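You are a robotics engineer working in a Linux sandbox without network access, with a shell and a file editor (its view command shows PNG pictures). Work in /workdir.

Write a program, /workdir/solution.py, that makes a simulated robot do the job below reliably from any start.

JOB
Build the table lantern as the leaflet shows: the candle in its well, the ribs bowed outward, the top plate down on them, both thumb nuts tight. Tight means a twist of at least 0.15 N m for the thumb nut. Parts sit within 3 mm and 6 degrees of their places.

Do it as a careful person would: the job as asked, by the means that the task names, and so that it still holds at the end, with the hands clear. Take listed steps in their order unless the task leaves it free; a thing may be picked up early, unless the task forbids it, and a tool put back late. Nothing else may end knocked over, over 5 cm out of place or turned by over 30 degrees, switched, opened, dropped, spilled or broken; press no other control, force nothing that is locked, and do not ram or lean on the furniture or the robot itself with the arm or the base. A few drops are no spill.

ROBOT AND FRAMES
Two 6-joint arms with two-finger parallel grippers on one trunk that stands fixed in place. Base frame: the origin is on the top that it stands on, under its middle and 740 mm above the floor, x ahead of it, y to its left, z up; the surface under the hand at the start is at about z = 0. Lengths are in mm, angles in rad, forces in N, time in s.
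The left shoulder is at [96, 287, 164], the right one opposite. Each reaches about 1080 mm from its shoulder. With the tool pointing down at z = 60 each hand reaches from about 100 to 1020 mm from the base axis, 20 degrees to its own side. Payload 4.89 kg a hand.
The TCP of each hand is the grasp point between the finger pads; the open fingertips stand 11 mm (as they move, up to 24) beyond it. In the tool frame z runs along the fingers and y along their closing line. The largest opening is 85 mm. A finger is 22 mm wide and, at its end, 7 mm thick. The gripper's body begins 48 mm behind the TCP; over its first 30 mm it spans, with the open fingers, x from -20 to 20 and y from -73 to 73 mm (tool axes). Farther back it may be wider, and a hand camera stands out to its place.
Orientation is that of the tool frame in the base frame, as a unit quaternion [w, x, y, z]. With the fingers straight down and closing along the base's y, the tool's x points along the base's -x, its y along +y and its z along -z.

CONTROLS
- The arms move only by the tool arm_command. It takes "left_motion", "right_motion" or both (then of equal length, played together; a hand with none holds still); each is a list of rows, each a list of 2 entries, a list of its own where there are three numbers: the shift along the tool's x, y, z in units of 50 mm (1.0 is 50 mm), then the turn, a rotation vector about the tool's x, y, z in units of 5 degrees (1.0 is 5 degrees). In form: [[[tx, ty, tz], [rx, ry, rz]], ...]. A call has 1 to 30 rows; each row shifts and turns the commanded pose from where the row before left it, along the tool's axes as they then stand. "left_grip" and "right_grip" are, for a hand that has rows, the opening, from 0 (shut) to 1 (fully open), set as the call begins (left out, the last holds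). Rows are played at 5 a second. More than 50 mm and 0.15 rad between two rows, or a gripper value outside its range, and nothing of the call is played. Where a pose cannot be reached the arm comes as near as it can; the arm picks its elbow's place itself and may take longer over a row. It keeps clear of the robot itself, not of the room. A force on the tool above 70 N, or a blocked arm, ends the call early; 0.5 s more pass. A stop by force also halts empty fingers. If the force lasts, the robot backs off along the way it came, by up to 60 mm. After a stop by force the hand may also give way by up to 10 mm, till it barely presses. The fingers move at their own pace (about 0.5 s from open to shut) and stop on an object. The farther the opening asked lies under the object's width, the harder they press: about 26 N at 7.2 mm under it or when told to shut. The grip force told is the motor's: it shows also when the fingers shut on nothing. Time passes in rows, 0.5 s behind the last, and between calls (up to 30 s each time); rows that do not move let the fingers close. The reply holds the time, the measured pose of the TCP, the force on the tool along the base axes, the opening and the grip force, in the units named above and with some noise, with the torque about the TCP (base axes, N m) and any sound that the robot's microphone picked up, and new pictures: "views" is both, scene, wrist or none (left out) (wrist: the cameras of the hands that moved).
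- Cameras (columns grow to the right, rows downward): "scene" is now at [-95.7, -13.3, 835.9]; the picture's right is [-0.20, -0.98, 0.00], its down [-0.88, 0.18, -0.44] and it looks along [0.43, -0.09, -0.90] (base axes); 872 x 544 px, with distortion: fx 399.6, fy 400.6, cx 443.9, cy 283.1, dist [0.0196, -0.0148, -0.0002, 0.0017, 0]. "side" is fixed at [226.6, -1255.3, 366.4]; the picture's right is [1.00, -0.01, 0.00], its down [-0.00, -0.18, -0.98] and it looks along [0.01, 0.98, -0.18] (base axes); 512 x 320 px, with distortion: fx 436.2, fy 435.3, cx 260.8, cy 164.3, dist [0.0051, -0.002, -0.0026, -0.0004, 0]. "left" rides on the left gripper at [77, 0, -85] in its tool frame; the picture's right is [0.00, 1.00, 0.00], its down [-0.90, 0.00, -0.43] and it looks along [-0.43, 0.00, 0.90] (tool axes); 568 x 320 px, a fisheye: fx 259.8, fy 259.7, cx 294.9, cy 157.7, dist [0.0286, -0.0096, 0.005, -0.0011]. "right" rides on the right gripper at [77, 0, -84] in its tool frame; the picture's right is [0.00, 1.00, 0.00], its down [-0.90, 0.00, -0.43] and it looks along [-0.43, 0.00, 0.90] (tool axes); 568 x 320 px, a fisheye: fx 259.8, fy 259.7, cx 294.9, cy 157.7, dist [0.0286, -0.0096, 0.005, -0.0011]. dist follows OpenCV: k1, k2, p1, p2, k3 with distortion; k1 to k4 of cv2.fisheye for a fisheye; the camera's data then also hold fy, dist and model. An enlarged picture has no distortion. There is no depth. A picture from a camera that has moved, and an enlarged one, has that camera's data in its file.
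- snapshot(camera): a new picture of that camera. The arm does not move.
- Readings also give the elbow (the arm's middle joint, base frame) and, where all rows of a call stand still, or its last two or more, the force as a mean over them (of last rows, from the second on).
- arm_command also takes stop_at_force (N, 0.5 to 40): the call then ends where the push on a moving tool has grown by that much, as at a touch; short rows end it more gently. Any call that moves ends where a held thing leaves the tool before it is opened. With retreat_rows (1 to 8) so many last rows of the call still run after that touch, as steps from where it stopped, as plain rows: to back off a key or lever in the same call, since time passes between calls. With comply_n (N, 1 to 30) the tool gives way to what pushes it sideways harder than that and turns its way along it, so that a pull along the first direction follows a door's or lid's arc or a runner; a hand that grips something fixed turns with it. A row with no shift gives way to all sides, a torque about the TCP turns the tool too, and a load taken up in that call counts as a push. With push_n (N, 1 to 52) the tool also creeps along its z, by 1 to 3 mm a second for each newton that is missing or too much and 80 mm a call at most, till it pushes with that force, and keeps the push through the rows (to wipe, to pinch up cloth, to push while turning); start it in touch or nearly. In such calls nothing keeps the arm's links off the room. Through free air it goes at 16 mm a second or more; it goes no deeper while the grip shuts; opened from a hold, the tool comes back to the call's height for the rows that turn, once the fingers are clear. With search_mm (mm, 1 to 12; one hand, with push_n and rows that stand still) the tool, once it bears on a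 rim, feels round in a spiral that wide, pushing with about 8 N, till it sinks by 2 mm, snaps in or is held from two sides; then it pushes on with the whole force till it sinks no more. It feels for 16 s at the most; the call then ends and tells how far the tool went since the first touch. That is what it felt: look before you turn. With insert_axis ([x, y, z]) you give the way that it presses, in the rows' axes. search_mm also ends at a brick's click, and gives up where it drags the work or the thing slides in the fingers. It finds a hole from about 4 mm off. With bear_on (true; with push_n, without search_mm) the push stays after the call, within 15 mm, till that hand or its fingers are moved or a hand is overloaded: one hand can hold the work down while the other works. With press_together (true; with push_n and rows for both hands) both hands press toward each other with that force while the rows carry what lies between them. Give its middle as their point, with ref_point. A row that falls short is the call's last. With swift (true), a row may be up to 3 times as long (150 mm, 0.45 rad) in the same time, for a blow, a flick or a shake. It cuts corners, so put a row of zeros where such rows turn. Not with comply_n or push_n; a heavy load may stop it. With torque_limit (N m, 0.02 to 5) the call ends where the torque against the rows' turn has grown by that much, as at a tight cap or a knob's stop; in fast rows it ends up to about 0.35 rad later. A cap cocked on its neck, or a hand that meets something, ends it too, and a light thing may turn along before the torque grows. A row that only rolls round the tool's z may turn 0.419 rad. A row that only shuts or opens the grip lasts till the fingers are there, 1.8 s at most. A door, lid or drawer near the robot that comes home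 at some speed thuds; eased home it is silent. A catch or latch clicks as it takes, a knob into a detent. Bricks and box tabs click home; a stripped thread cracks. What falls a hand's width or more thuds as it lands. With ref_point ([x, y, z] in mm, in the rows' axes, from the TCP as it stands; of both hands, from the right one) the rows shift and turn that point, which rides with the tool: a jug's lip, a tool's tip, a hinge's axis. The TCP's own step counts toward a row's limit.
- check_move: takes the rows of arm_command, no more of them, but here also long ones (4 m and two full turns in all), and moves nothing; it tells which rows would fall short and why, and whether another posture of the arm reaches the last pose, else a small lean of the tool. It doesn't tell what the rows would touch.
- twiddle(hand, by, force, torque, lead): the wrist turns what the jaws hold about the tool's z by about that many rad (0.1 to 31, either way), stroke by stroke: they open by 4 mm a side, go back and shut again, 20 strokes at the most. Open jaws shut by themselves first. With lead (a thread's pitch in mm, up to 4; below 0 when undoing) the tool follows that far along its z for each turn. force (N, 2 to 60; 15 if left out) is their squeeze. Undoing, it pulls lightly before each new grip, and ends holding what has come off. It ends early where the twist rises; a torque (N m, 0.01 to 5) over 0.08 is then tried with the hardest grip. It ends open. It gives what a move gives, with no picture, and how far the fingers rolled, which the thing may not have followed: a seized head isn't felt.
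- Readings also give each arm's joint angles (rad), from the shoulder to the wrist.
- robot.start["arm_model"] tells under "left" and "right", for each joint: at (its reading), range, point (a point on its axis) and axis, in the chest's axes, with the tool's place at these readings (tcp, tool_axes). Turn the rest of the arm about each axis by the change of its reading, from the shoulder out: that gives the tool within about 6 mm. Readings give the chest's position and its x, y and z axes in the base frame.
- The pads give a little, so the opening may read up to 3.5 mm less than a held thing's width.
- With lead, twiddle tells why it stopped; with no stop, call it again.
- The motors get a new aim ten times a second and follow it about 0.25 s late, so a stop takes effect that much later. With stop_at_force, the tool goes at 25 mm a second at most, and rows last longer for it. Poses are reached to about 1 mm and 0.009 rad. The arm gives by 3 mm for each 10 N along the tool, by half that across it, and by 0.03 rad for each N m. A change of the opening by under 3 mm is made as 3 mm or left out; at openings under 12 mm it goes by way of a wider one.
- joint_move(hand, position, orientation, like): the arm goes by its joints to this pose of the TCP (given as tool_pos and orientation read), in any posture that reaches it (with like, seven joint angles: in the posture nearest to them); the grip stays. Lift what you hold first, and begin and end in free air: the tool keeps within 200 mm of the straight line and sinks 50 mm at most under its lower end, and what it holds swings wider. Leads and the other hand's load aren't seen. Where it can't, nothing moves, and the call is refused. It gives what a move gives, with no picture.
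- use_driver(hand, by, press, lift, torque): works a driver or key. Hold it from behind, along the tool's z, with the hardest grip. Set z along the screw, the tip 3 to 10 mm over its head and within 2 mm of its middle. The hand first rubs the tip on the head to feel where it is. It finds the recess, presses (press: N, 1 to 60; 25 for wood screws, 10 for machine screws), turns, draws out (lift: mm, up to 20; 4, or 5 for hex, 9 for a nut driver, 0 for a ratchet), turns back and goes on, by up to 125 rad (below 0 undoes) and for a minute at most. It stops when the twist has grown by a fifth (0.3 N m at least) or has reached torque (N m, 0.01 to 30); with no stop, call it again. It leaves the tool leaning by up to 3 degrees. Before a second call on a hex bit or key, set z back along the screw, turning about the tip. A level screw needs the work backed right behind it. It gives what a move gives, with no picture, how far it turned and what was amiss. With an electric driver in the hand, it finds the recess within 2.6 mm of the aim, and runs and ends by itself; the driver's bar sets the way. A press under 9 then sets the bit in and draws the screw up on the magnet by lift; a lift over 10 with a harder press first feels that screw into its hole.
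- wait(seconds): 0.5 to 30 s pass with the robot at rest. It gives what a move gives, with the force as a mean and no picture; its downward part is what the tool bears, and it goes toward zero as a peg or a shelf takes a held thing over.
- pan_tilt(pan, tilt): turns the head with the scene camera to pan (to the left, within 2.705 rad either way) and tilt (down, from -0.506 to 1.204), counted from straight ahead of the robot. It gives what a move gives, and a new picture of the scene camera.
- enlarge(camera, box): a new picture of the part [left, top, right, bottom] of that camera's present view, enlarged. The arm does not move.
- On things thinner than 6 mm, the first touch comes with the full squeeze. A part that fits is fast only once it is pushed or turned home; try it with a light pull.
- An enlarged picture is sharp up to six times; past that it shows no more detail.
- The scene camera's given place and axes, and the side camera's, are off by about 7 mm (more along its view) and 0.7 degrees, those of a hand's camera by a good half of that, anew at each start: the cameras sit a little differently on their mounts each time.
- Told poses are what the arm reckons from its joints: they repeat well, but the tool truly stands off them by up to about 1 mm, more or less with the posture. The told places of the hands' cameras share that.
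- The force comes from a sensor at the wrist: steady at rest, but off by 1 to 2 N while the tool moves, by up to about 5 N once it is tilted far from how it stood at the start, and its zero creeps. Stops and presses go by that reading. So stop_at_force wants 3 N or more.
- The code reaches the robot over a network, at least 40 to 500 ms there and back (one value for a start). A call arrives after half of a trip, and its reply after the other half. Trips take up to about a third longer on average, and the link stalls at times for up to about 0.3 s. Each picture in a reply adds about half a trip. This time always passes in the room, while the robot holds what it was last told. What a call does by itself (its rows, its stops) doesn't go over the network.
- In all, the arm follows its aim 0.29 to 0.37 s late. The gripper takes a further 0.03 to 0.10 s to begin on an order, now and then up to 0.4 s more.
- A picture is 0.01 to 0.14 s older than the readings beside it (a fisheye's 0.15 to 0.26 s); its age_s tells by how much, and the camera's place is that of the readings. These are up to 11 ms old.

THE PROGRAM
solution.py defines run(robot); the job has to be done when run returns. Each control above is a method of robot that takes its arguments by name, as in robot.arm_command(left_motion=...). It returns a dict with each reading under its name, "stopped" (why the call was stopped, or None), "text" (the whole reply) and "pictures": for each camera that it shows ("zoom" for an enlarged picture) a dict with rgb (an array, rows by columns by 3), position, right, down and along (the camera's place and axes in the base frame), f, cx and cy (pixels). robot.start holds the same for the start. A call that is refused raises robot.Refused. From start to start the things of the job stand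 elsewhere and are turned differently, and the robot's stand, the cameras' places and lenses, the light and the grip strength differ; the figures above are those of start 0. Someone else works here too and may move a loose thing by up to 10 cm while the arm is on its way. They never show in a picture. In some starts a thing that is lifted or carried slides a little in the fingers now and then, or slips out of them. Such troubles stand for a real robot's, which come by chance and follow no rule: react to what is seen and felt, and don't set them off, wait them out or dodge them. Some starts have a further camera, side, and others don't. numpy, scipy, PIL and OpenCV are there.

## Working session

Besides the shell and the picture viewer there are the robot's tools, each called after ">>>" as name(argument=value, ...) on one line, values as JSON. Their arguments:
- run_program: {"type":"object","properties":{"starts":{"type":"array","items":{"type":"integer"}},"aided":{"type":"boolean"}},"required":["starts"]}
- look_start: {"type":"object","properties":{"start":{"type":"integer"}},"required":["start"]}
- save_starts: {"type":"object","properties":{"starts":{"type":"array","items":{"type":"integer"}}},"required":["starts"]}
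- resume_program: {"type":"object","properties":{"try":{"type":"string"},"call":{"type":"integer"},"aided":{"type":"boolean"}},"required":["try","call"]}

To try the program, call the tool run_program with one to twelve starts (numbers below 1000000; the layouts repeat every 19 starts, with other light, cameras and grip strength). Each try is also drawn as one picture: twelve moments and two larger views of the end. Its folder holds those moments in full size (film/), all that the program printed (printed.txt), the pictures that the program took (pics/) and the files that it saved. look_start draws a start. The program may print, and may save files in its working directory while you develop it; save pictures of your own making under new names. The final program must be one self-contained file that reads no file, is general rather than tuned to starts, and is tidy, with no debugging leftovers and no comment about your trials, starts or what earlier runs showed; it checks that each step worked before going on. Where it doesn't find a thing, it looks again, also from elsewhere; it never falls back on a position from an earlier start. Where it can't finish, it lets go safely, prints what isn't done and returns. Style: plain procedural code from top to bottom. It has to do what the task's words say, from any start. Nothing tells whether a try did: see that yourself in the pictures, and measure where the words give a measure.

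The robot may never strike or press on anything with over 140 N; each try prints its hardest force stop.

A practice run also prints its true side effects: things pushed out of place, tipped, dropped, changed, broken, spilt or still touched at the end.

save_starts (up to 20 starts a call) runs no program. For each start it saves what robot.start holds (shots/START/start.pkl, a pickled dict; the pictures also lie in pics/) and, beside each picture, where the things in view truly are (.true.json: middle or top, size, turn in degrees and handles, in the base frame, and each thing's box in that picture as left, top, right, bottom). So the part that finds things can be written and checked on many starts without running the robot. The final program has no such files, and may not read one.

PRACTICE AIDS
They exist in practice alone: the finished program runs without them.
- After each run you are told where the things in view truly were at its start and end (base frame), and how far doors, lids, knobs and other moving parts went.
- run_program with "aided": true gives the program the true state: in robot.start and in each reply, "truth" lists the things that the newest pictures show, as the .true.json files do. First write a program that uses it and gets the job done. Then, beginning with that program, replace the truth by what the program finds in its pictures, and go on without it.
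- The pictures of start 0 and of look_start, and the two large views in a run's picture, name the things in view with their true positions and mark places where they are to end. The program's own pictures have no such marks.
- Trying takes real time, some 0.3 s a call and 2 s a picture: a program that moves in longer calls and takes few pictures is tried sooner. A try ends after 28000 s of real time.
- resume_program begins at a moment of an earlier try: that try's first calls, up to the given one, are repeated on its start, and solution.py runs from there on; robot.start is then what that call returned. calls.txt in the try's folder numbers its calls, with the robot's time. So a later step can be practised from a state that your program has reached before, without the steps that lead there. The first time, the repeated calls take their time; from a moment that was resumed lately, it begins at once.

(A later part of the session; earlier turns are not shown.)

```bash
cd /workdir; cat src/p5_do.py
```

```text
# ---------------------------------------------------------------- choosing a grasp

ENTRY = {'rib': TENON, 'top': ROD_TOP - BASE_TOP - RIB_HEIGHT, 'candle': BASE_TOP - WELL_FLOOR,
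         'nut': ROD_TOP - PLATE_TOP}                             # how far it goes in, or down the rods
PROUD = {'rib': 2.5, 'top': 2.5, 'candle': 2.5, 'nut': 9}        # how far above its seat it may stay when put
LOOK_FROM = {'rib': 75, 'top': 130, 'candle': 110, 'nut': 60}    # how far behind its grasp the hand looks at it
NUT_GRASP = shift(z=29) @ turn(z=np.pi / 12) @ DOWN


def opening(kind, grasp):
    return grip_width(kind, grasp) + {'rib': 11, 'top': 24, 'candle': 16, 'nut': 14}[kind]


def usual_grasps(kind):
    """Ways to take a standing part from above: the tool's pose in the part's frame."""
    if kind == 'rib':
        return [shift(out, 0, RIB_HEIGHT - depth) @ DOWN for out, depth in ((20, 15), (20, 10), (14, 2), (8, -7))]
    if kind == 'top':
        return [shift(z=36) @ turn(z=yaw) @ DOWN for yaw in (-np.pi / 2, np.pi / 2)]
    return [turn(z=yaw) @ (shift(z=40) @ DOWN if kind == 'candle' else above(NUT_GRASP, -3)) for yaw in ALL_ROUND]


def pinches(kind):
    """Where fingers can shut on a part: a point between them, their closing line, and how far they reach below the point."""
    if kind == 'rib':
        heights = np.array([5, 15, 30, 45, 56, 75, 90, 105, 115])
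        middles = rib_line(0, heights)
        across = unit(np.cross([0, 1, 0], rib_line(0, heights + 1) - middles))
        return ([(middle, [0, 1, 0], reach) for middle in middles for reach in (5, 14)]
                + [(middle, line, reach) for middle, line in zip(middles, across) for reach in (2, 8)])
    if kind == 'top':
        return [([0, 0, 36], [1, 0, 0], 24)]
    if kind == 'candle':
        return [([0, 0, z], line, reach) for line in polygon(1, 12)[:6] for z, reach in ((32, 15), (25, 8))]
    return [([0, 0, 10.5], line, reach) for line in polygon(1, 24)[1:12:2] for reach in (3.3, 8.5)]


def other_grasps(kind, pose):
    """Ways to take a part however it lies, also with the hand aslant."""
    grasps = []
    for point, line, reach in pinches(kind):
        for y in np.outer([1, -1], pose[:3, :3] @ line):
            z = unit(y[2] * y - UP)
            steep = shift(*apply(pose, point))
            steep[:3, :3] = np.c_[np.cross(y, z), y, z]
            for tilt in (0, 0.4, -0.4, 0.8, -0.8) if abs(y[2]) < 0.75 else ():
                aside = -11 * tilt / 0.8   # the more aslant, the more it is the finger's corner that reaches down
                grasp = inverse(pose) @ steep @ shift(z=reach - (11 - abs(aside)) * abs(np.sin(tilt))) @ turn(y=tilt)
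                grasps.append(grasp @ shift(-aside, 0, -finger_tip(grip_width(kind, grasp))))
    return grasps


def covered(name, seat):
    """Whether another part lies in this one's way into the seat."""
    own = placed(things['base']['pose'] @ seat, BALLS[things[name]['kind']])
    others = [placed(thing['pose'], BALLS[thing['kind']]) for other, thing in things.items() if other != name and 'seat' not in thing]
    return any((cdist(own[:, :2], balls[:, :2]) - own[:, 3:] - balls[:, 3]).min() < 0 for balls in others if balls[:, 2].max() > BASE_TOP)


def room_to_put(hand, name, grasp, seats):
    """The hand's clearance at each seat (in the base's frame). Parts are put only with the hand about upright."""
    if grasp[2, 2] > -0.93:
        return np.full(len(seats), -1000)
    goals = things['base']['pose'] @ np.array(seats) @ grasp
    spare = rooms_at(hand, goals, opening(things[name]['kind'], grasp), (0, 30, 80), skip=[name])
    return np.where([covered(name, seat) for seat in seats], -1000, spare)


def righting_tilt(grasp):
    """The hand's tilt about its closing line at which a part in this grasp is upright."""
    return np.arctan2(grasp[2, 0], -grasp[2, 2])


def passable(kind, grasp):
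    """Whether the other hand can take the part over: a rib, if this grasp leaves its top free."""
    return kind == 'rib' and grasp[2, 3] + finger_tip(6) * grasp[2, 2] < 65


def best_to_put(hand, name, seats):
    """The usual grasp with which this hand can best put the part, and its clearance then."""
    options = [(grasp, room_to_put(hand, name, grasp, seats).max()) for grasp in usual_grasps(things[name]['kind'])]
    return max(options, key=lambda option: min(option[1], 6) - option[0][2, 3] / 4 + 100 * (option[1] > 1))


def grasp_merit(hand, name, grasp, seats, other_can_put):
    """How good it is to take the part like this. A grasp that needs changing before the part is put counts less."""
    kind, goal = things[name]['kind'], things[name]['pose'] @ grasp
    take_room = rooms_at(hand, goal, opening(kind, grasp), (0, 30, 60), (20, 45, LOOK_FROM[kind]), [name])[0]
    if take_room < 1:
        return -np.inf
    lowest = goal[2, 3] + finger_tip(0) * goal[2, 2] - 11 * abs(goal[2, 0])
    merit = min(take_room, 15) / 3 - (lowest - things[name]['pose'][2, 3]) / 2 - effort(hand, behind(goal, 75))[0] / 2
    put_room = room_to_put(hand, name, grasp, seats).max()
    if put_room > 1 and (kind != 'nut' or grasp[2, 2] < -0.99):
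        return merit + min(put_room, 6)
    if kind != 'rib':
        return merit - 20 - 6 * righting_tilt(grasp)**2
    if passable(kind, grasp):
        return merit - 50 + 30 * other_can_put + 10 * goal[2, 2]**2 - abs(grasp[2, 3] - 45) / 10
    return -np.inf if standing(things[name]['pose']) else merit - 80


def choose(kind, seats, whim):
    """The hand, the part and the grasp to take next, or None. The larger the whim, the more the choice is left to chance."""
    fallen = [name for name in loose(kind) if not standing(things[name]['pose'])]
    rounds = [(fallen, True), ([name for name in loose(kind) if name not in fallen], False), (loose(kind), True)]
    can_put = {hand: kind == 'rib' and best_to_put(hand, loose(kind)[0], vacant(kind))[1] > 1 for hand in HANDS}
    for names, aslant in rounds:
        options = [(grasp_merit(hand, name, grasp, seats, can_put[OTHER[hand]]) + whim * dice.normal(), hand, name, grasp) for name in names
                   for grasp in (other_grasps(kind, things[name]['pose']) if aslant else usual_grasps(kind)) for hand in HANDS]
        for merit, hand, name, grasp in sorted(options, key=lambda option: -option[0])[:8]:
            goal = things[name]['pose'] @ grasp
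            if merit > -np.inf and plan(hand, behind(goal, LOOK_FROM[kind]), [goal, above(goal, 60)], opening(kind, grasp)):
                return hand, name, grasp
    return None


# ---------------------------------------------------------------- taking and putting

def align(robot, hand, goal, tool=None, point=(0, 0, 0)):
    """Nudges the hand until a point of the tool's frame stands where it is to be at the goal pose."""
    for _ in range(5):
        pose = tool_pose(hand)
        if tool is not None:
            pose[:3, :3] = tool[:3, :3]
        error = apply(goal, point) - apply(pose, point)
        if (abs(error) < [0.55, 0.55, 0.9]).all():
            break
        slide(robot, hand, shift(*error * 0.8) @ arms[hand]['aim'], 10)


def grab(robot, hand, name, grasp):
    """Goes to a part, looks at it and shuts the fingers on it."""
    arm, kind = arms[hand], things[name]['kind']
    goal, width = things[name]['pose'] @ grasp, opening(kind, grasp)
    set_fingers(robot, hand, width)
    passed = arms[OTHER[hand]]['load'] == name
    go(robot, hand, behind(goal, LOOK_FROM[kind]), [goal] if passed else [goal, above(goal, 60)], alone=passed)
    examine(robot, hand, name)
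    goal = things[name]['pose'] @ grasp
    if rooms_at(hand, goal, width, backs=(20, 50), skip=[name])[0] < 0:
        raise Trouble(f'no room to take the {name}')
    slide(robot, hand, behind(goal, 50))
    align(robot, hand, behind(goal, 50))
    if slide(robot, hand, behind(arm['aim'], -50), 8, stop_at_force=10) and apart(tool_pose(hand), goal)[0] > 3:
        things[name]['lost'] = True
        raise Trouble(f'the fingers met something on the way to the {name}')
    set_fingers(robot, hand, 0)
    hold = inverse(tool_pose(hand)) @ things[name]['pose']
    arm.update(load=name, hold=shift(y=-(hold @ grasp)[1, 3]) @ hold, mishaps=0)


def take(robot, hand, name, grasp):
    grab(robot, hand, name, grasp)
    check_load(robot, hand)
    slide(robot, hand, above(arms[hand]['aim'], 15), 4)
    slide(robot, hand, above(arms[hand]['aim'], 45), 15)


def let_go(robot, hand):
    """Opens the fingers round the part, and draws them off it."""
    arm = arms[hand]
    kind = things[arm['load']]['kind']
    arm['load'] = None
    set_fingers(robot, hand, opening(kind, inverse(arm['hold'])))
    slide(robot, hand, behind(arm['aim'], 40), 10)
    slide(robot, hand, behind(arm['aim'], LOOK_FROM[kind] - 40))


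def line_up(robot, hand, seat):
    """Brings the part to just above where it enters its seat (in the base's frame)."""
    arm = arms[hand]
    name = arm['load']
    kind = things[name]['kind']

    def goal(height):
        pose = things['base']['pose'] @ seat @ inverse(arm['hold'])
        if rooms_at(hand, pose, grip_width(kind, inverse(arm['hold'])), skip=[name])[0] < -1:
            raise Trouble(f'no room to put the {name} as it sits in the fingers')
        return above(pose, ENTRY[kind] + height)

    for height in (8, 2):
        check_load(robot, hand)
        examine_lantern(robot, hand)
        slide(robot, hand, goal(height), 10)
    tool = check_load(robot, hand)
    align(robot, hand, goal(2), tool, arm['hold'][:3, 3])


def put(robot, hand, seat):
    """Lowers the part into its seat until it is felt and seen to be in."""
    arm = arms[hand]
    name = arm['load']
    kind = things[name]['kind']
    goal = above(things['base']['pose'] @ seat, ENTRY[kind]) @ inverse(arm['hold'])
    beside = [above(goal, 45) @ shift(y=aside) for aside in (9, -9)]   # from where the seat shows next to the part
    go(robot, hand, beside[np.minimum(rooms_at(hand, beside, arm['width'], load=load_balls(hand)), 8).argmax()], [goal])
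    for offset in ((0, 0), (0, 0), (1.8, 0), (-1.8, 0), (0, 1.5), (0, -1.5), (3.5, 0), (-3.5, 0)):
        line_up(robot, hand, seat @ shift(*offset))
        touched = slide(robot, hand, above(arm['aim'], -ENTRY[kind] - 10), 1.5, stop_at_force=6)
        check_load(robot, hand)
        height = things[name]['pose'][2, 3] - seat[2, 3]
        if touched and height < PROUD[kind]:
            return
        slide(robot, hand, above(arm['aim'], ENTRY[kind] + 20 - height), 5)
    raise Trouble(f'the {name} does not go home')


def take_note_of_seat(name):
    """Counts a part as installed if, as last seen, it sits in a vacant seat."""
    thing = things[name]
    kind = thing['kind']
    placing = inverse(things['base']['pose']) @ thing['pose']
    for seat in vacant(kind):
        off = inverse(seat) @ placing
        turned = abs(yaw_of(nearest_turn(off, kind, np.eye(4))))
        if np.hypot(*off[:2, 3]) < 2.5 and abs(off[2, 3]) < PROUD[kind] and off[2, 2] > np.cos(0.08) and (turned < 0.08 or kind == 'nut'):
            thing['seat'] = seat @ shift(z=off[2, 3]) @ turn(z=yaw_of(off)) if kind == 'nut' else seat
            thing['pose'] = things['base']['pose'] @ thing['seat']
            return


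def check_seat(robot, hand, name):
    """Makes sure that a part that was let go sits in its seat."""
    thing = things[name]
    thing['lost'] = True
    examine_lantern(robot, hand)
    thing['pose'], sure = measure(robot, hand, name, [2, 2, 3, 0.03, 0.03, 0.03], 2)
    if sure:
        thing['lost'] = False
        take_note_of_seat(name)
    if 'seat' not in thing:
        raise Trouble(f'the {name} does not sit right')


# ---------------------------------------------------------------- changing a grasp

def open_space(hand, points, skip=()):
    """How far each point is from anything else, from the walls and from the table's edges."""
    balls = obstacles(hand, None, skip)
    return np.c_[cdist(points, balls[:, :3]) - balls[:, 3], room['walls'] - points[:, :2], points[:, :2] - TABLE[::2]].min(1)


def set_down(robot, hand):
    """Sets the part down on a free spot of the table: upright if it can stand and the grasp allows it, or else lying.
    There has to be room for the hand to take it again from the side that serves best."""
    arm = arms[hand]
    name = arm['load']
    kind, grasp = things[name]['kind'], inverse(arm['hold'])
    load, upright, width = placed(arm['hold'], BALLS[kind]), righting_tilt(grasp), opening(kind, grasp)
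    middle = things['base']['pose'][:3, 3]
    spots = ground((120, 520, middle[1] - 330, middle[1] + 330), 25, 0).reshape(-1, 3)
    merits = np.minimum(open_space(hand, spots), SIZE[kind] + 100) - 0.1 * np.linalg.norm(spots - [330, middle[1], 0], axis=1)
    for tilt in [tilt for tilt in (upright, upright - np.sign(upright) * np.pi / 2, 0)[kind == 'rib':] if abs(tilt) < 1.25]:
        tool, again = turn(y=tilt) @ DOWN, turn(y=-tilt - np.clip(upright - tilt, -0.8, 0.8) * (kind != 'rib'))
        outer = placed(tool, np.vstack([load, with_radius(rectangle(22, arm['width'], finger_tip(0)), 0)]))
        tool = shift(*-outer[:, :2].mean(0), -(outer[:, 2] - outer[:, 3]).min()) @ tool
        for index in np.argsort(3 * dice.normal(size=len(spots)) - merits)[:80]:
            goals = np.array([shift(*spots[index]) @ turn(z=yaw) @ tool for yaw in ALL_ROUND])
            spare = rooms_at(hand, goals, width, (6, 60), (40, LOOK_FROM[kind]), [name], load)
            later = rooms_at(hand, above(goals @ again, 15), width, (0, 60), [LOOK_FROM[kind]], [name])
            goal = goals[(np.minimum(spare, 20) + later.clip(0, 10) - effort(hand, goals)).argmax()]
            routes = spare.max() > 8 and plan(hand, above(goal, 60), [above(goal, 6)])
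            if routes:
                drive(robot, routes)
                slide(robot, hand, above(goal, -40), 3, stop_at_force=5)
                things[name]['pose'] = at_rest(kind, things[name]['pose'], 10)
                return let_go(robot, hand)
    raise Trouble(f'nowhere to set the {name} down')


def touches(spots):
    """Poses in which the shut fingers, aslant, have their tips at these spots."""
    return np.array([shift(*spot) @ turn(z=heading) @ turn(y=tilt) @ DOWN @ turn(z=spin) @ shift(z=-finger_tip(0))
                     for spot in spots for heading in ALL_ROUND for tilt in (0.35, 0.55, 0.75) for spin in ALL_ROUND[::3]])


def draw_out(robot, whim, name):
    """Draws a part that no hand can get at into the open, under the shut fingertips."""
    thing = things[name]
    own, middle = placed(thing['pose'], BALLS[thing['kind']]), apply(thing['pose'], MIDDLE[thing['kind']])
    middle[2] = (own[:, 2] + own[:, 3])[np.hypot(*(own[:, :2] - middle[:2]).T) < 15].max()
    options = []
    for hand in HANDS:
        poses = touches([middle])
        poses = poses[rooms_at(hand, poses, 0, (2, 40), skip=[name]) > -3]
        for way in polygon(70, 12):
            gaps = [(open_space(hand, own[:, :3] + share * way, [name]) - own[:, 3]).min() for share in np.linspace(0, 1, 8)]
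            if min(gaps) > min(gaps[0], 0) - 2:
                spare = np.min([rooms_at(hand, shift(*share * way) @ poses, 0, [2], skip=[name]) for share in (0, 0.3, 0.6, 1)], axis=0)
                options += [(min(gaps[-1], 60) / 3 + min(gap, 10) + whim * dice.normal(), hand, pose, way) for pose, gap in zip(poses, spare) if gap > -3]
    for _, hand, pose, way in sorted(options, key=lambda option: -option[0])[:8]:
        set_fingers(robot, hand, 0)
        routes = plan(hand, above(pose, 40), [pose])
        if routes:
            drive(robot, routes)
            slide(robot, hand, above(pose, -8), 2, stop_at_force=4)
            slide(robot, hand, above(arms[hand]['aim'], -1.5))
            slide(robot, hand, shift(*way) @ arms[hand]['aim'], 4, stop_at_force=12)
            thing.update(pose=shift(*way) @ thing['pose'], lost=True)
            return recover(robot)
    raise Trouble(f'neither hand can get at the {name}')


def hand_over(robot, giver):
    """Passes a rib to the other hand, which takes it by its top."""
    taker, name = OTHER[giver], arms[giver]['load']
    held = inverse(arms[giver]['hold'])
    grasp = best_to_put(taker, name, vacant('rib'))[0]
    between = unit(held[:3, 2] + grasp[:3, 2])
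    tipped = turn(*unit(np.cross(UP, between)) * np.arccos(-between[2])) @ shift(-16, 0, -RIB_HEIGHT / 2)
    middle = things['base']['pose'][:3, 3]
    spots = np.vstack([ground((230, 480, middle[1] - 300, middle[1] + 301), 75, z).reshape(-1, 3) for z in (130, 220, 310)])
    poses = np.array([shift(*spot) @ turn(z=yaw) @ tipped for spot in spots for yaw in ALL_ROUND])
    poses = poses[rooms_at(taker, poses @ grasp, 17, (0, 40), [LOOK_FROM['rib']], [name]) > 12]
    poses = poses[rooms_at(giver, poses @ held, 33, backs=[LOOK_FROM['rib']], load=load_balls(giver)) > 12]
    merits = (np.minimum(np.linalg.norm(poses[:, :2, 3] - middle[:2], axis=1), 200) - poses[:, 2, 3]) / 60
    merits += 0.3 * dice.normal(size=len(poses)) - effort(giver, poses @ held) / 2
    for pose in poses[np.argsort(-merits)]:
        joints = joints_for(taker, [behind(pose @ grasp, back) for back in (0, 40, LOOK_FROM['rib'])])
        spare = clearance(taker, joints, arm_balls(giver, joints_for(giver, pose @ held)[0]), 17)
        routes = (spare > [0, 12, 12]).all() and plan(giver, pose @ held)
        if routes:
            drive(robot, routes)
            check_load(robot, giver)
            grab(robot, taker, name, grasp)
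            if not holds(taker):
                raise Trouble(f'the {taker} hand has missed the {name}')
            let_go(robot, giver)
            check_load(robot, taker)
            return
    raise Trouble(f'the hands cannot meet to pass the {name}')


def install(robot, whim, kind):
    """Takes a part of this kind and puts it into a vacant seat, or changes the grasp on it first."""
    seats = vacant(kind, SEATS[kind][:3] if kind == 'rib' else None) or vacant(kind)   # the ribs of one side come first
    if not any(arms[hand]['load'] for hand in HANDS):
        choice = choose(kind, seats, whim)
        low = [name for name in loose(kind) if kind == 'nut' or not standing(things[name]['pose'])]
        if not choice and not low:
            raise Trouble(f'neither hand can get at the {kind}')
        if not choice:
            return draw_out(robot, whim, dice.choice(low))
        take(robot, *choice)
    hand = next(hand for hand in HANDS if arms[hand]['load'])
    arm = arms[hand]
    name, grasp = arm['load'], inverse(arm['hold'])
    if arm['mishaps'] > 1 or room_to_put(hand, name, grasp, seats).max() <= 0:
        seats = vacant(kind)
    spare = room_to_put(hand, name, grasp, seats)
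    if arm['mishaps'] < 3 and spare.max() > 0:
        merits = np.minimum(spare, 6) - effort(hand, things['base']['pose'] @ np.array(seats) @ grasp) / 10
        put(robot, hand, seats[(merits + (spare > 0) * whim * dice.random(len(seats))).argmax()])
        let_go(robot, hand)
        check_seat(robot, hand, name)
    elif arm['mishaps'] < 3 and passable(kind, grasp) and best_to_put(OTHER[hand], name, seats)[1] > 1:
        hand_over(robot, hand)
    else:
        set_down(robot, hand)


# ---------------------------------------------------------------- the nuts

def note_nut(name, pose):
    """Takes the height and the turn of a nut on its rod from this pose."""
    thing = things[name]
    placing = inverse(things['base']['pose']) @ pose
    thing['seat'] = shift(*thing['seat'][:2, 3], placing[2, 3]) @ turn(z=yaw_of(placing))
    thing['pose'] = things['base']['pose'] @ thing['seat']


def grip_nut(robot, hand, name, like):
    """Shuts the fingers on two flats of a nut that is on its rod, with the hand turned about like this."""
    thing = things[name]
    pose, sure = measure(robot, hand, name, [2, 2, 3, 0.01, 0.01, 0.2], 2)
    if not sure:
        things['top']['lost'] = True
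        things[name] = dict(kind='nut', pose=thing['pose'], lost=True)
        raise Trouble(f'cannot see the {name} on its rod')
    note_nut(name, pose)
    thing['pose'] = level(pose)
    carry_along(name)
    goal = nearest_turn(thing['pose'], 'nut', like @ inverse(NUT_GRASP)) @ NUT_GRASP
    slide(robot, hand, goal, 10)
    align(robot, hand, goal)
    set_fingers(robot, hand, 0)
    if abs(readings[hand + '_width'] - grip_width('nut', NUT_GRASP)) > 4:
        raise Trouble(f'the fingers have missed the {name}')


def free_stroke(hand, name):
    """The longest run of poses through which this hand can roll while it holds the nut."""
    joints = joints_for(hand, things[name]['pose'] @ NUT_GRASP)[0]
    poses = posture(hand, [[*joints[:5], arms[hand]['side'] * roll] for roll in np.linspace(-2.6, 2.85, 21)])[0]
    free = rooms_at(hand, poses, 39, (0, 60), skip=[name]) > 1
    return poses[max((run[free[run]] for run in np.split(np.arange(len(free)), np.flatnonzero(~free))), key=len)]


def screw_down(robot, whim, name):
    """Screws a nut down its rod, stroke by stroke, until it meets the top plate."""
    thing = things[name]
    strokes = {hand: free_stroke(hand, name) for hand in HANDS}
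    hand = max(HANDS, key=lambda hand: len(strokes[hand]) - effort(hand, thing['pose'] @ NUT_GRASP)[0] + 3 * whim * dice.normal())
    if len(strokes[hand]) < 6:
        raise Trouble(f'no room to turn the {name}')
    arm, (first, last) = arms[hand], wrist_roll(hand, strokes[hand][[0, -1]])
    set_fingers(robot, hand, 39)
    go(robot, hand, above(strokes[hand][0], 60), strokes[hand][::2])
    examine_lantern(robot, hand)
    for _ in range(int(75 / (last - first))):
        grip_nut(robot, hand, name, arm['aim'])
        hold, near = inverse(tool_pose(hand)) @ thing['pose'], thing['pose'][2, 3] < PLATE_TOP + 1.7
        stopped = roll(robot, hand, last, 0.15 if near else 0.3, push_n=3 if near else 6, torque_limit=0.1)
        note_nut(name, tool_pose(hand) @ hold)
        set_fingers(robot, hand, 39)
        if stopped and near:
            thing['down'] = True
            slide(robot, hand, above(arm['aim'], 60), 15)
            return examine_lantern(robot, hand)
        slide(robot, hand, above(arm['aim'], 2))
        roll(robot, hand, first)
    raise Trouble(f'the {name} does not run down')


def working_poses(name, whim):
    """Ways to tighten a nut, the best first: the hand that turns it, the pose from which it does,
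    and the pose in which the other hand bears on the top plate."""
    nut, top = things[name]['pose'], things['top']['pose']
    side = -np.sign((inverse(top) @ nut)[0, 3])
    rests = touches(apply(top, [[28 * side, 48, 6], [28 * side, -48, 6]]))
    grips = np.array([level(nut) @ turn(z=-yaw) @ NUT_GRASP for yaw in ALL_ROUND])
    options = []
    for hand in HANDS:
        other = OTHER[hand]
        alone = rooms_at(other, rests, 0, (25, 200))
        free, alone = rests[alone > 5], alone[alone > 5]
        joints, rolls = joints_for(other, above(free, 25)), wrist_roll(hand, grips)
        spare = np.array([clearance(other, joints, arm_balls(hand, posture), 0) for posture in joints_for(hand, grips)])
        spare = np.min([np.roll(spare, -step, 0) for step in range(-1, 5)], axis=0)
        spare[(rolls < -2.7) | (rolls > 1.1) | (rooms_at(hand, grips, 39, (3, 60), skip=[name]) < 0)] = -1
        for rest, gap, gaps in zip(free, alone, spare.T):
            if gaps.max() > 5:
                merit = min(gaps.max(), 35) + min(gap, 20) - 15 * rest[2, 2] - effort(other, rest)[0] + 3 * whim * dice.normal()
                options.append((merit, hand, grips[gaps.argmax()], rest))
    return [option[1:] for option in sorted(options, key=lambda option: -option[0])]


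def tighten(robot, whim, name):
    """One hand bears on the top plate, so that the lantern cannot turn, while the other twists the nut tight."""
    for hand in HANDS:
        set_fingers(robot, hand, 39)
    options = working_poses(name, whim)
    if not options:
        raise Trouble(f'the hands cannot both get at the {name}')
    hand, grip, rest = options[0]
    other = OTHER[hand]
    set_fingers(robot, other, 0)
    go(robot, hand, above(grip, 60), [grip])
    examine_lantern(robot, hand)
    go(robot, other, above(rest, 25), alone=True)
    if not slide(robot, other, above(rest, -8), 2, stop_at_force=5):
        raise Trouble('the fingers do not find the top plate')
    slide(robot, other, above(arms[other]['aim'], -4), 1)
    for twist in (0.24, 0.24, 0.24, 0.2, 0.2, 0.17):
        grip_nut(robot, hand, name, grip)
        reply = note(robot.twiddle(hand=hand, by=1.5, lead=PITCH, torque=twist, force=60))
        arms[hand].update(aim=tool_pose(hand), width=readings[hand + '_width'])
        set_fingers(robot, hand, 39)
        slide(robot, hand, above(arms[hand]['aim'], 60), 15)
        if 'rose to the torque asked for' in reply['text'].lower() + (reply['stopped'] or ''):
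            things[name]['tight'] = True
            slide(robot, other, above(arms[other]['aim'], 30), 10)
            return
    raise Trouble(f'the {name} does not get tight')


# ---------------------------------------------------------------- the job

def free_hands(robot):
    """Notes what has been dropped, opens the empty hands and lifts both."""
    for hand in HANDS:
        arm = arms[hand]
        if arm['load'] and not holds(hand):
            things[arm['load']]['lost'] = True
            arm['load'] = None
        if not arm['load'] and readings[hand + '_gripper_force'] > 5 and readings[hand + '_width'] > 2:
            set_fingers(robot, hand, min(readings[hand + '_width'] + 14, 85))
    for hand in sorted(HANDS, key=lambda hand: arms[hand]['load'] is not None):
        arm = arms[hand]
        if not arm['load'] and arm['aim'][2, 2] > -0.95 and rooms_at(hand, behind(arm['aim'], 50), arm['width'])[0] > 0:
            slide(robot, hand, behind(arm['aim'], 50), 15)
        rise(robot, hand, min(arm['aim'][2, 3] + 180, 280))
        if not arm['load'] and clearance(hand, joints_now(hand), obstacles(hand, joints_now(OTHER[hand])), 85)[0] > 10:
            set_fingers(robot, hand, 85)


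def recover(robot):
    """After a mishap: frees the hands, and finds whatever has been dropped or moved."""
    free_hands(robot)
    for hand in HANDS:
        arms[hand]['mishaps'] += 1
    held = [arms[hand]['load'] for hand in HANDS]
    for name in [name for name in things if things[name].get('lost') and name not in held]:
        find_again(robot, name)
        if 'seat' not in things[name]:
            take_note_of_seat(name)


def clear_away(robot, whim):
    """Sets down whatever is still held, and takes the hands clear."""
    for thing in things.values():
        thing['lost'] = False
    free_hands(robot)
    for hand in HANDS:
        if arms[hand]['load']:
            set_down(robot, hand)
            return False
    return True


def persist(robot, step, *arguments):
    """Repeats a step until it says that it is done, and puts things right after each mishap. Returns whether it is done."""
    mishaps, upset = 0, False
    for _ in range(16):
        try:
            if upset:
                recover(robot)
            upset = False
            if step(robot, max(mishaps - 1, 0), *arguments):
                return True
        except (Trouble, robot.Refused) as trouble:
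            print(trouble)
            mishaps, upset = mishaps + 1, True
    return False


def to_do():
    """The steps that are left, in the leaflet's order: words for each, its function and what it deals with."""
    seated = [thing['kind'] for thing in things.values() if 'seat' in thing]
    steps = [(f'putting a {kind} in its place', install, kind)
             for kind in ('candle', 'rib', 'top', 'nut') for _ in range(PARTS[kind] - seated.count(kind))]
    for words, step, mark in (('screwing down', screw_down, 'down'), ('tightening', tighten, 'tight')):
        steps += [(f'{words} {name}', step, name) for name in ('nut 1', 'nut 2') if mark not in things.get(name, {})]
    return steps


def make_headway(robot, whim, left):
    """Does the next step, unless fewer than so many are left. Returns whether that is so by then."""
    if len(to_do()) >= left:
        _, step, subject = to_do()[0]
        step(robot, whim, subject)
    return len(to_do()) < left


def run(robot):
    get_ready(robot)
    going = persist(robot, survey)
    while going and to_do():
        going = persist(robot, make_headway, len(to_do()))
    persist(robot, clear_away)
    print('Not done: ' + ', '.join(step[0] for step in to_do()) if to_do() else 'The lantern is built.')
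```

```bash
cd /workdir; cat dev/t30.py; echo ------; cat dev/xlib.py; echo ------; cat dev/x21.py; ls runs | tail -12
```

```text
import sys,pickle,glob,numpy as np
L=pickle.load(open(glob.glob(f'/workdir/runs/{sys.argv[1]}*')[0]+'/log.pkl','rb')); lo=int(sys.argv[2]); hi=int(sys.argv[3]) if len(sys.argv)>3 else 10**6; last=None
for c in sorted(L['truth']):
    if not lo<=c<=hi: continue
    t=L['truth'][c]
    s=' '.join('%s(%d %d %d|%d)'%(x['name'].split()[-1],*x['centre'],x['yaw']) for x in t if x['name'] in('lantern base','top plate','thumb nut'))
    if s!=last: print(c,s)
    last=s
------

def rel(robot, hand, name=None):
    r = note(robot.arm_command(**{hand + '_motion': STILL}, views='wrist'))
    t = r['truth']; base = [x for x in t if x['name'] == 'lantern base'][0]['yaw']
    ns = [sorted([x for x in t if x['name'] == 'thumb nut'], key=lambda x: np.hypot(*(x['centre'] - things[n]['pose'][:3, 3])[:2]))[0] for n in ([name] if name else ['nut 1', 'nut 2'])]
    return 'r' + ','.join('%d' % ((n['yaw'] - base) % 360) for n in ns) + ' b%d' % base
def step(robot, hand, deg, n=3):
    r = note(robot.arm_command(**{hand + '_motion': [[[0, 0, 0], [0, 0, deg / 5]]] + STILL}))
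    arms[hand]['aim'] = arms[hand]['aim'] @ turn(z=np.radians(deg))
    return np.mean([r[hand + '_wrist_torque'][2]] + [note(robot.wait(seconds=0.5))[hand + '_wrist_torque'][2] for _ in range(n - 1)])
def spin(robot, hand, degs, **k):
    r = note(robot.arm_command(**{hand + '_motion': [[[0, 0, 0], [0, 0, deg / 5]] for deg in degs] + STILL}, **k))
    arms[hand]['aim'] = arms[hand]['aim'] @ turn(z=np.radians(sum(degs))); follow(hand)
    extra = [l for l in r['text'].split('\n') if not l.startswith(('left', 'right', 'chest', 'head', 'clock'))]
    if extra: print('   !', extra)
def brace(robot, name, press=4):
    for hand in HANDS: set_fingers(robot, hand, 39)
    hand, grip, rest = working_poses(name, 0)[0]
    other = OTHER[hand]
    set_fingers(robot, other, 0)
    go(robot, hand, above(grip, 60), [grip]); examine_lantern(robot, hand)
    go(robot, other, above(rest, 25), alone=True)
    slide(robot, other, above(rest, -8), 2, stop_at_force=5)
    slide(robot, other, above(arms[other]['aim'], -press), 1)
    return hand, other, grip
def off(robot, hand):
    arms[hand]['aim'] = tool_pose(hand)
    set_fingers(robot, hand, 39)
    slide(robot, hand, above(arms[hand]['aim'], 60), 15)
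------

def num(robot, hand, name): return int(rel(robot, hand, name).split()[0][1:])
def wiggle(robot, who, moves):
    aim = arms[who]['aim'].copy()
    for m in moves: play(robot, who, [m(aim)] * 3 + [aim] * 2)
def explore(robot, name, hand, other, grip, limit=130):
    four = [(1, 0), (0, 1), (-1, 0), (0, -1)]
    methods = [('bear side', lambda: wiggle(robot, other, [lambda a, d=d: shift(1.5 * d[0], 1.5 * d[1]) @ a for d in four])),
               ('nut side', lambda: wiggle(robot, hand, [lambda a, d=d: shift(1.5 * d[0], 1.5 * d[1]) @ a for d in four])),
               ('nut tilt', lambda: wiggle(robot, hand, [lambda a, d=d: a @ shift(z=18) @ turn(0.05 * d[0], 0.05 * d[1]) @ shift(z=-18) for d in four])),
               ('nut up/down', lambda: wiggle(robot, hand, [lambda a, d=d: above(a, d) for d in (3, -5)])),
               ('bear more', lambda: wiggle(robot, other, [lambda a: above(a, -9)])),
               ('bear less', lambda: wiggle(robot, other, [lambda a: above(a, 3.5)]))]
    grip_nut(robot, hand, name, grip)
    r = r0 = num(robot, hand, name); line = ['r%d' % r]; still = 0; turn_ = 0
    while (r0 - r + 20) % 360 < limit:
        t = step(robot, hand, 4, 2); n = num(robot, hand, name); line.append('%d:%.2f' % (n, t))
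        still = still + 1 if (r - n + 180) % 360 - 180 < 2 else 0; r = n
        if still >= 2:
            print(*line); line = []; passed = False
            for k in range(len(methods)):
                words, method = methods[(k + turn_) % len(methods)]
                off(robot, hand); examine_lantern(robot, hand); grip_nut(robot, hand, name, grip)
                t0 = step(robot, hand, 5, 1); method(); t1 = step(robot, hand, 0, 1); t2 = step(robot, hand, 4, 1); n = num(robot, hand, name)
                print('   ', words, '%.2f %.2f %.2f' % (t0, t1, t2), rel(robot, hand), readings[other + '_ft_force'])
                if (r - n + 180) % 360 - 180 >= 4: passed = True; r = n; still = 0; break
            turn_ += 1
            if not passed: break
    print(*line); off(robot, hand)
def run(robot):
    restore(robot)
    for h in HANDS: arms[h]['aim'] = tool_pose(h)
    h = min(HANDS, key=lambda h: np.linalg.norm(arms[h]['aim'][:3, 3] - things['nut 2']['pose'][:3, 3])); off(robot, h)
    for name in ('nut 2', 'nut 1'):
        hand, other, grip = brace(robot, name)
        print(name, rel(robot, hand), 'zero %.2f' % step(robot, hand, 0))
        explore(robot, name, hand, other, grip, 200 if name == 'nut 2' else 150)
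        slide(robot, other, above(arms[other]['aim'], 40), 10); free_hands(robot)
048_start159
049_start159
050_start159
051_start159
052_start159
053_start159
054_start159
055_start159
055_start173
055_start174
055_start175
056_start159
```

```bash
cd /workdir; cat src/p2_parts.py; cat dev/debug.py
```

```text
# ---------------------------------------------------------------- the parts, each in its own frame

ROD_RADIUS, ROD_TOP, SLOT_RADIUS, BASE_TOP, WELL_FLOOR = 54.0, 156.0, 48.0, 18.0, 6.0
RIB_HEIGHT, TENON, PLATE_TOP, PITCH = 120.0, 11.5, 144.0, 0.8


def polygon(radius, corners, z=0.0):
    angles = np.arange(corners) * 2 * np.pi / corners
    return np.c_[radius * np.cos(angles), radius * np.sin(angles), np.full(corners, z)]


def rib_line(across, heights):
    """Points of a rib's middle plane: across runs from -1 (hollow edge) to 1 (bowed edge); its foot is at z = 0."""
    bow = np.sin(np.pi * heights / RIB_HEIGHT)
    return np.c_[16 * bow + across * (14 - 3.5 * bow), 0 * heights, heights]


def rim(corners, size, step=7):
    """Balls of this size round a polygon."""
    return np.vstack([beads(a, b, size, step)[1:] for a, b in zip(corners, np.roll(corners, 1, 0))])


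def slab(radius, z, size, step=14, hole=0):
    """A hexagonal plate as balls of this size."""
    return np.vstack([rim(polygon(r, 6, z), size, step) for r in np.arange(radius - size * 0.8, hole, -step)])


def with_radius(points, radius):
    return np.c_[points, np.full(len(points), radius)]


def edge(a, b, face, behind, colour, step):
    """Rows of: a point on the edge, its direction, the normal of the face on its left, that of the face
    which has to be turned away for the edge to show, and the mix of colours in which the left side is brighter."""
    count = int(np.ceil(np.linalg.norm(b - a) / step))
    return [np.r_[a + (b - a) * (k + 0.5) / count, unit(b - a), face, behind, colour] for k in range(count)]


def outline(corners, face, colour, step):
    """The edges of a flat face, from its corners (anticlockwise; clockwise for a hole)."""
    return [row for a, b in zip(corners, np.roll(corners, -1, 0)) for row in edge(a, b, face, np.zeros(3), colour, step)]


def silhouette(rings, colour, step):
    """The edges that may bound a solid, from its cross-sections (anticlockwise, bottom to top)."""
    rings = np.array([0 * rings[0] + rings[0].mean(0), *rings, 0 * rings[-1] + rings[-1].mean(0)])
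    quads = np.stack([rings[:-1], np.roll(rings[:-1], -1, 1), np.roll(rings[1:], -1, 1), rings[1:]])
    faces = unit(np.cross(quads[2] - quads[0], quads[3] - quads[1]))
    beside = [np.roll(faces, 1, 0), np.roll(faces, -1, 1), np.roll(faces, -1, 0), np.roll(faces, 1, 1)]
    return [row for side, k, j in np.ndindex(quads.shape[:3]) if faces[k, j] @ beside[side][k, j] < 0.9999
            for row in edge(quads[side, k, j], quads[(side + 1) % 4, k, j], faces[k, j], beside[side][k, j], colour, step)]


def rectangle(length, width, z):
    return np.array([[-1, -1, 0], [1, -1, 0], [1, 1, 0], [-1, 1, 0]]) * [length / 2, width / 2, 0] + [0, 0, z]


def slot(index):
    """The pose, in the base's frame, of the rib that stands in this slot."""
    return turn(z=np.pi / 6 + index * np.pi / 3) @ shift(SLOT_RADIUS, 0, BASE_TOP)


def plate_edges(radius, z, hole, slot_length, slot_width):
    rows = outline(polygon(radius, 6, z), UP, WOOD, 4) + outline(polygon(hole, 6, z)[::-1], UP, WOOD, 5)
    for index in range(6):
        rows += outline(apply(slot(index), rectangle(slot_length, slot_width, z - BASE_TOP))[::-1], UP, WOOD, 4)
    return rows


def rib_edges():
    heights = np.linspace(0, RIB_HEIGHT, 25)
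    hollow, bowed, half = rib_line(-1, heights), rib_line(1, heights), np.array([0, 3, 0])
    rows = silhouette(np.stack([hollow - half, bowed - half, bowed + half, hollow + half], 1), DARK, 3)
    rows += 4 * [row for row in rows if abs(row[4]) > 0.9 and abs(row[2] - RIB_HEIGHT / 2) > 59]   # its ends count more
    for side in (-1, 1):
        corners = np.vstack([bowed, hollow[::-1]]) + side * half
        rows += outline(corners[::-side], [0, side, 0], TEAL, 5)
        for centre in rib_line(0, RIB_HEIGHT * np.linspace(0.26, 0.74, 5)):
            rows += outline(polygon(2.5, 8)[::side, [0, 2, 1]] + centre + side * half, [0, side, 0], TEAL, 5)
        bevel = np.array([[-5.5, 3, 122.5], [-3.75, 1.55, 125.5], [3.75, 1.55, 125.5], [5.5, 3, 122.5]]) * [side, side, 1]
        for a, b, step in zip(bevel, bevel[1:], (0.35, 1.5, 0.35)):
            rows += edge(a, b, [0, 0.9 * side, 0.44], np.zeros(3), -DARK, step)
    return rows


WOOD, TEAL, FLAME, DARK, ANY = np.array([[0.7, 0.3, -0.6], [-1, 0.5, 0.5], [0.5, 0, -0.8], [-0.5, -0.4, -0.4], [0, 0, 0]])
EDGES = {
    'base': np.array(plate_edges(82, BASE_TOP, 23.2, 16.4, 6.3)),
    'top': np.array(plate_edges(76, 6, 26.06, 11.9, 6.8)
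                    + [row for x in (-ROD_RADIUS, ROD_RADIUS) for row in outline(polygon(3, 12, 6)[::-1] + [x, 0, 0], UP, WOOD, 3)]),
    'rods': np.array([row for x in (-ROD_RADIUS, ROD_RADIUS)
                      for row in silhouette([polygon(2.5, 12, z) + [x, 0, 0] for z in (30, ROD_TOP - 3)], ANY, 5)]),
    'rib': np.array(rib_edges()),
    'candle': np.array(silhouette([polygon(radius, 48, z) for radius, z in ((19, 0), (19, 47.8), (17.8, 49.3))], ANY, 3)
                       + outline(polygon(15, 36, 49.3)[::-1], UP, ANY, 3)
                       + silhouette([polygon(radius, 24, z) for radius, z in ((1.6, 45.8), (4.65, 53.3), (3.4, 60.6), (0.75, 68.5))], FLAME, 1.5)),
    'nut': np.array(silhouette([polygon(13, 12, 6), polygon(13, 12, 15)], ANY, 1.5)
                    + outline(polygon(2.8, 24, 15)[::-1], UP, -DARK, 1) + outline(polygon(2.8, 24, 0), -UP, -DARK, 1)
                    + outline(polygon(7, 24, 0)[::-1], -UP, ANY, 2)),
    'foot': np.array(silhouette([rectangle(16, 6, 2 - TENON), rectangle(16, 6, -2)], ANY, 1)),
}
BALLS = {
    'base': np.vstack([slab(80, 9, 9), rim(polygon(79, 6, BASE_TOP - 2.5), 2.5)]
                      + [beads([x, 0, 20], [x, 0, ROD_TOP - 2], 2.5, 4) for x in (-ROD_RADIUS, ROD_RADIUS)]),
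    'top': np.vstack([slab(76, 3, 3)] + [beads([0, -33, z], [0, 33, z], 3, 6) for z in (12, 24, 36, 45)]),
    'rib': np.vstack([with_radius(rib_line(across, np.linspace(2, RIB_HEIGHT - 2, 22)), 3) for across in (-0.78, 0, 0.78)]
                     + [beads([-5, 0, 3 - TENON], [5, 0, 3 - TENON], 3, 5), beads([-3, 0, RIB_HEIGHT + 2], [3, 0, RIB_HEIGHT + 2], 3, 5)]),
    'candle': np.vstack([with_radius(polygon(13, 10, z), 6) for z in (6, 18, 31, 43)] + [beads([0, 0, 53], [0, 0, 64], 3.5, 5)]),
    'nut': np.vstack([with_radius(polygon(8, 10, 10), 5), [[0, 0, 6, 6]]]),
    'rack': np.vstack([beads([-26, y, -9], [26, y, -9], 9, 13) for y in (-11, 0, 11)] + [rim(rectangle(65, 35, -2.5), 2.5)]),
}
SCREENS = dict(BALLS, top=np.vstack([BALLS['top'], slab(76, 3, 4.5, 7, 26)]))
MIDDLE = {kind: (balls[:, :3].min(0) + balls[:, :3].max(0)) / 2 for kind, balls in BALLS.items()}
SIZE = {kind: (np.linalg.norm(balls[:, :3] - MIDDLE[kind], axis=1) + balls[:, 3]).max() for kind, balls in BALLS.items()}
PARTS = {'base': 1, 'top': 1, 'rib': 6, 'candle': 1, 'nut': 2}
ALL_ROUND = np.radians(np.arange(0, 360, 30))
SEATS = {   # in the base's frame
    'candle': [shift(z=WELL_FLOOR) @ turn(z=yaw) for yaw in np.radians(np.arange(0, 360, 15))],
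    'rib': [slot(index) for index in range(6)],
    'top': [shift(z=BASE_TOP + RIB_HEIGHT) @ turn(z=yaw) for yaw in (0, np.pi)],
    'nut': [shift(x, 0, PLATE_TOP) @ turn(z=yaw) for x in (-ROD_RADIUS, ROD_RADIUS) for yaw in ALL_ROUND],
}


def grip_width(kind, grasp):
    """How wide a part is between the fingers; a rib may also be held by its edges."""
    return 22 if kind == 'rib' and abs(grasp[0, 1]) > 0.7 else {'rib': 6, 'top': 6, 'candle': 38, 'nut': 25}[kind]


def standing(pose):
    return pose[2, 2] > np.cos(0.12)


def level(pose):
    return shift(*pose[:3, 3]) @ turn(z=yaw_of(pose))


def nearest_turn(pose, kind, like):
    """The same placing of a symmetrical part, with its frame turned as near as can be to that of another pose."""
    step = 2 * np.pi / {'rib': 1, 'top': 2, 'base': 2, 'nut': 12, 'candle': 360}[kind]
    return pose @ turn(z=step * np.round(yaw_of(inverse(pose) @ like) / step))


def loose(kind):
    return [name for name, thing in things.items() if thing['kind'] == kind and 'seat' not in thing]


def vacant(kind, seats=None):
    taken = [thing['seat'] for thing in things.values() if thing['kind'] == kind and 'seat' in thing]
    return [seat for seat in seats or SEATS[kind] if all(apart(seat, other)[0] > 20 for other in taken)]




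# ================= development logging (not part of the program)
import pickle, copy, time as _time, traceback as _tb
np.set_printoptions(suppress=True, precision=2, linewidth=200)
_states = {}
_log = open('log.txt', 'w', buffering=1)
class _Store:
    '''keeps entries on disk; each picture once'''
    seen = {}
    def __init__(s, tag): s.tag, s.n = tag, 0
    def __len__(s): return s.n
    def append(s, e):
        vs = []
        for v in e['views']:
            if '_id' not in v:
                v['_id'] = _Store.seen['n'] = _Store.seen.get('n', 0) + 1
                pickle.dump(('view', v['_id'], dict({k: x for k, x in v.items() if k not in ('tones', 'rgb')}, png=cv2.imencode('.png', v['rgb'])[1])), _disk)
            vs.append(v['_id'])
        pickle.dump((s.tag, s.n, dict(e, views=vs)), _disk); _disk.flush(); s.n += 1
_disk = open('log.stream', 'wb')
_fits, _spots = _Store('fits'), _Store('spots')
_depth, _calls, _scores, _quiet, _truth = [0], [0], [], [0], {}
def _p(*a): print('%4d %4.0f' % (_calls[0], readings.get('clock', 0)) + ' ' * _depth[0], *a, file=_log)
def _ps(T): return '(%.1f %.1f %.1f|%.1f t%.1f)' % (*T[:3, 3], np.degrees(yaw_of(T)), np.degrees(np.arccos(np.clip(abs(T[2, 2]), 0, 1))))
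def _short(a):
    if isinstance(a, np.ndarray): return _ps(a) if a.shape == (4, 4) else str(a) if a.size < 7 else '..'
    if isinstance(a, (list, tuple)): return '[' + ' '.join(map(_short, a)) + ']' if len(a) < 7 else '[%d]' % len(a)
    if isinstance(a, (float, np.floating)): return '%.2f' % a
    if isinstance(a, (str, int, bool, np.bool_)) or a is None: return str(a)
    return ''
def _trace(name):
    f = globals().get(name)
    if f is None: return
    def g(*a, **k):
        if name in DUMP_STATE: _states[_calls[0]] = copy.deepcopy(({h: dict(a, lens=dict(a['lens'], rgb=None)) for h, a in arms.items()}, things, room, {k: v for k, v in readings.items() if k != 'truth'}))
        _p(name, *map(_short, a)); _depth[0] += 1
        try:
            r = f(*a, **k)
            if r is not None: _p('->', _short(r))
            return r
        except Trouble as e:
            if not hasattr(e, 'seen'): e.seen = 1; _p('TROUBLE', e)
            raise
        finally: _depth[0] -= 1
    globals()[name] = g
for _n in TRACE: _trace(_n)
_fit = fit_edges
def fit_edges(views, kind, guess, slack, reach, *a, **k):
    r = _fit(views, kind, guess, slack, reach, *a, **k)
    if _quiet[0] == 2: _tmp.append(dict(views=views, kind=kind, guess=guess, slack=slack, reach=reach, a=a, k=k, r=r, mount={h: arms[h]['mount'] for h in HANDS}))
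    if _quiet[0]: return r
    d = inverse(guess) @ r[0]
    _p('fit#%d' % len(_fits), kind, '%.2f' % r[1], _ps(r[0]), d[:3, 3], np.degrees(rotvec(d)))
    _fits.append(dict(views=views, kind=kind, guess=guess, slack=slack, reach=reach, a=a, k=k, r=r, mount={h: arms[h]['mount'] for h in HANDS}))
    return r
_spot = spot
def spot(views, kind, count, *a, **k):
    r = _spot(views, kind, count, *a, **k)
    _p('spot#%d' % len(_spots), kind, len(views))
    _scores[:] = [s for s, p in r]
    _spots.append(dict(views=list(views), kind=kind, count=count, a=a, room=copy.deepcopy(room), mount={h: arms[h]['mount'] for h in HANDS}))
    return r
_confirm = confirm
def confirm(views, kind, pose):
    _quiet[0] = 1; r = _confirm(views, kind, pose); _quiet[0] = 0
    sc = _scores.pop(0) if _scores else 0
    if sc + 2 * r[1] > LIKELY[kind] - 0.25: _p('  cand %.2f+%.2f=%.2f' % (sc, r[1], sc + 2 * r[1]), _ps(r[0]), '' if sc + 2 * r[1] > LIKELY[kind] else 'no')
    return r
_check = check_load
def check_load(robot, hand):
    _quiet[0] = 2; h0 = arms[hand]['hold']; _tmp.clear()
    try: return _check(robot, hand)
    finally:
        _quiet[0] = 0
        if _tmp:
            f = max(_tmp, key=lambda f: f['r'][1]); d = inverse(h0) @ arms[hand]['hold']
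            _p(' load#%d' % len(_fits), f['kind'], '%.2f (first %.2f)' % (f['r'][1], _tmp[0]['r'][1]), _ps(things[arms[hand]['load']]['pose']), d[:3, 3], np.degrees(rotvec(d)), 'SLID' if abs(d[2, 3]) > 2 else ''); _fits.append(f)
_tmp = []
_map = map_room
def map_room(views):
    _spots.append(dict(views=list(views), kind='room', room=copy.deepcopy(room), mount={h: arms[h]['mount'] for h in HANDS}))
    r = _map(views)
    _p('room#%d' % (len(_spots) - 1), room['walls'], [k[-1] for k in room['fixed'] if 'leaflet' in k], *['%.2f(%d %d|%d)' % (s, *p[:2, 3], np.degrees(yaw_of(p))) for s, p in r or []])
    return r
_play = play
def play(robot, hand, poses, **k):
    r = _play(robot, hand, poses, **k)
    if r or any('grip' not in x for x in k): _p('play', hand, k, _ps(tool_pose(hand)), 'short', (tool_pose(hand) - poses[-1])[:3, 3], 'F', readings[hand + '_ft_force'], 'w', readings[hand + '_width'], (r or '')[:150])
    return r
class _Robot:
    def __init__(s, robot): s.robot = robot; s.start = robot.start; s.Refused = robot.Refused
    def __getattr__(s, n):
        def f(**k):
            try: r = getattr(s.robot, n)(**k)
            finally: _calls[0] += 1
            if n in ('twiddle',) or 'search_mm' in k or 'torque_limit' in k:
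                h = k.get('hand') or ('left' if 'left_motion' in k else 'right'); _p(n, {a: b for a, b in k.items() if 'motion' not in a}, r[h + '_tool_pos'], 'roll', r[h + '_joint angles'][-1], 'F', r['left_ft_force'], r['right_ft_force'], 'T', r[h + '_wrist_torque'][2], r[h + '_gripper_force'], '|'.join(l for l in r['text'].split('\n') if not l.startswith(('left', 'right', 'chest', 'head', 'clock')))[:130])
            if 'truth' in r: _truth[_calls[0]] = r['truth']
            return r
        return f
_sift = sift
def sift(views, name, *a):
    r = _sift(views, name, *a); kind = things[name]['kind']; c = (r[1] @ shift(*MIDDLE[kind]))[:, :3, 3]
    _p('sift#%d' % len(_spots), len(views), *['%.2f(%d %d %d t%d)' % (r[0][k], *c[k], np.degrees(np.arccos(r[1][k, 2, 2].clip(-1, 1)))) for k in distinct(c, 30, 3)])
    _spots.append(dict(views=list(views), name=name, a=a, room=copy.deepcopy(room), things=copy.deepcopy(things), mount={h: arms[h]['mount'] for h in HANDS}, best=r[1][0]))
    return r
_make_out = make_out
def make_out(views, name, rough):
    _quiet[0] = 1
    try: r = _make_out(views, name, rough)
    finally: _quiet[0] = 0
    _p('made out#%d' % len(_fits), name, '%.2f' % r[1], _ps(r[0]), 'axis', r[0][:3, 2])
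    _fits.append(dict(views=views, rough=rough, name=name, things=copy.deepcopy(things), room=copy.deepcopy(room), kind=things[name]['kind'], r=r, a=(screens(name),), mount={h: arms[h]['mount'] for h in HANDS}))
    return r
_run = run
_calls[0] = globals().get('FIRST_CALL', 0)
def run(robot):
    t = _time.time()
    try: _run(_Robot(robot))
    except Exception: print('\n'.join(l[:150] for l in _tb.format_exc().split('\n') if '^^' not in l and '~~' not in l and ', in g' not in l and 'f(*a' not in l)[-500:], file=_log); print(_tb.format_exc().split('\n')[-2])
    _p('end; real', round(_time.time() - t), 'cpu', round(_time.process_time()), 'MB', __import__('resource').getrusage(0).ru_maxrss // 1024)
    pickle.dump(dict(arms=arms, room=room, things=things, calls=_calls[0], states=_states, truth=_truth), open('log.pkl', 'wb'))
```

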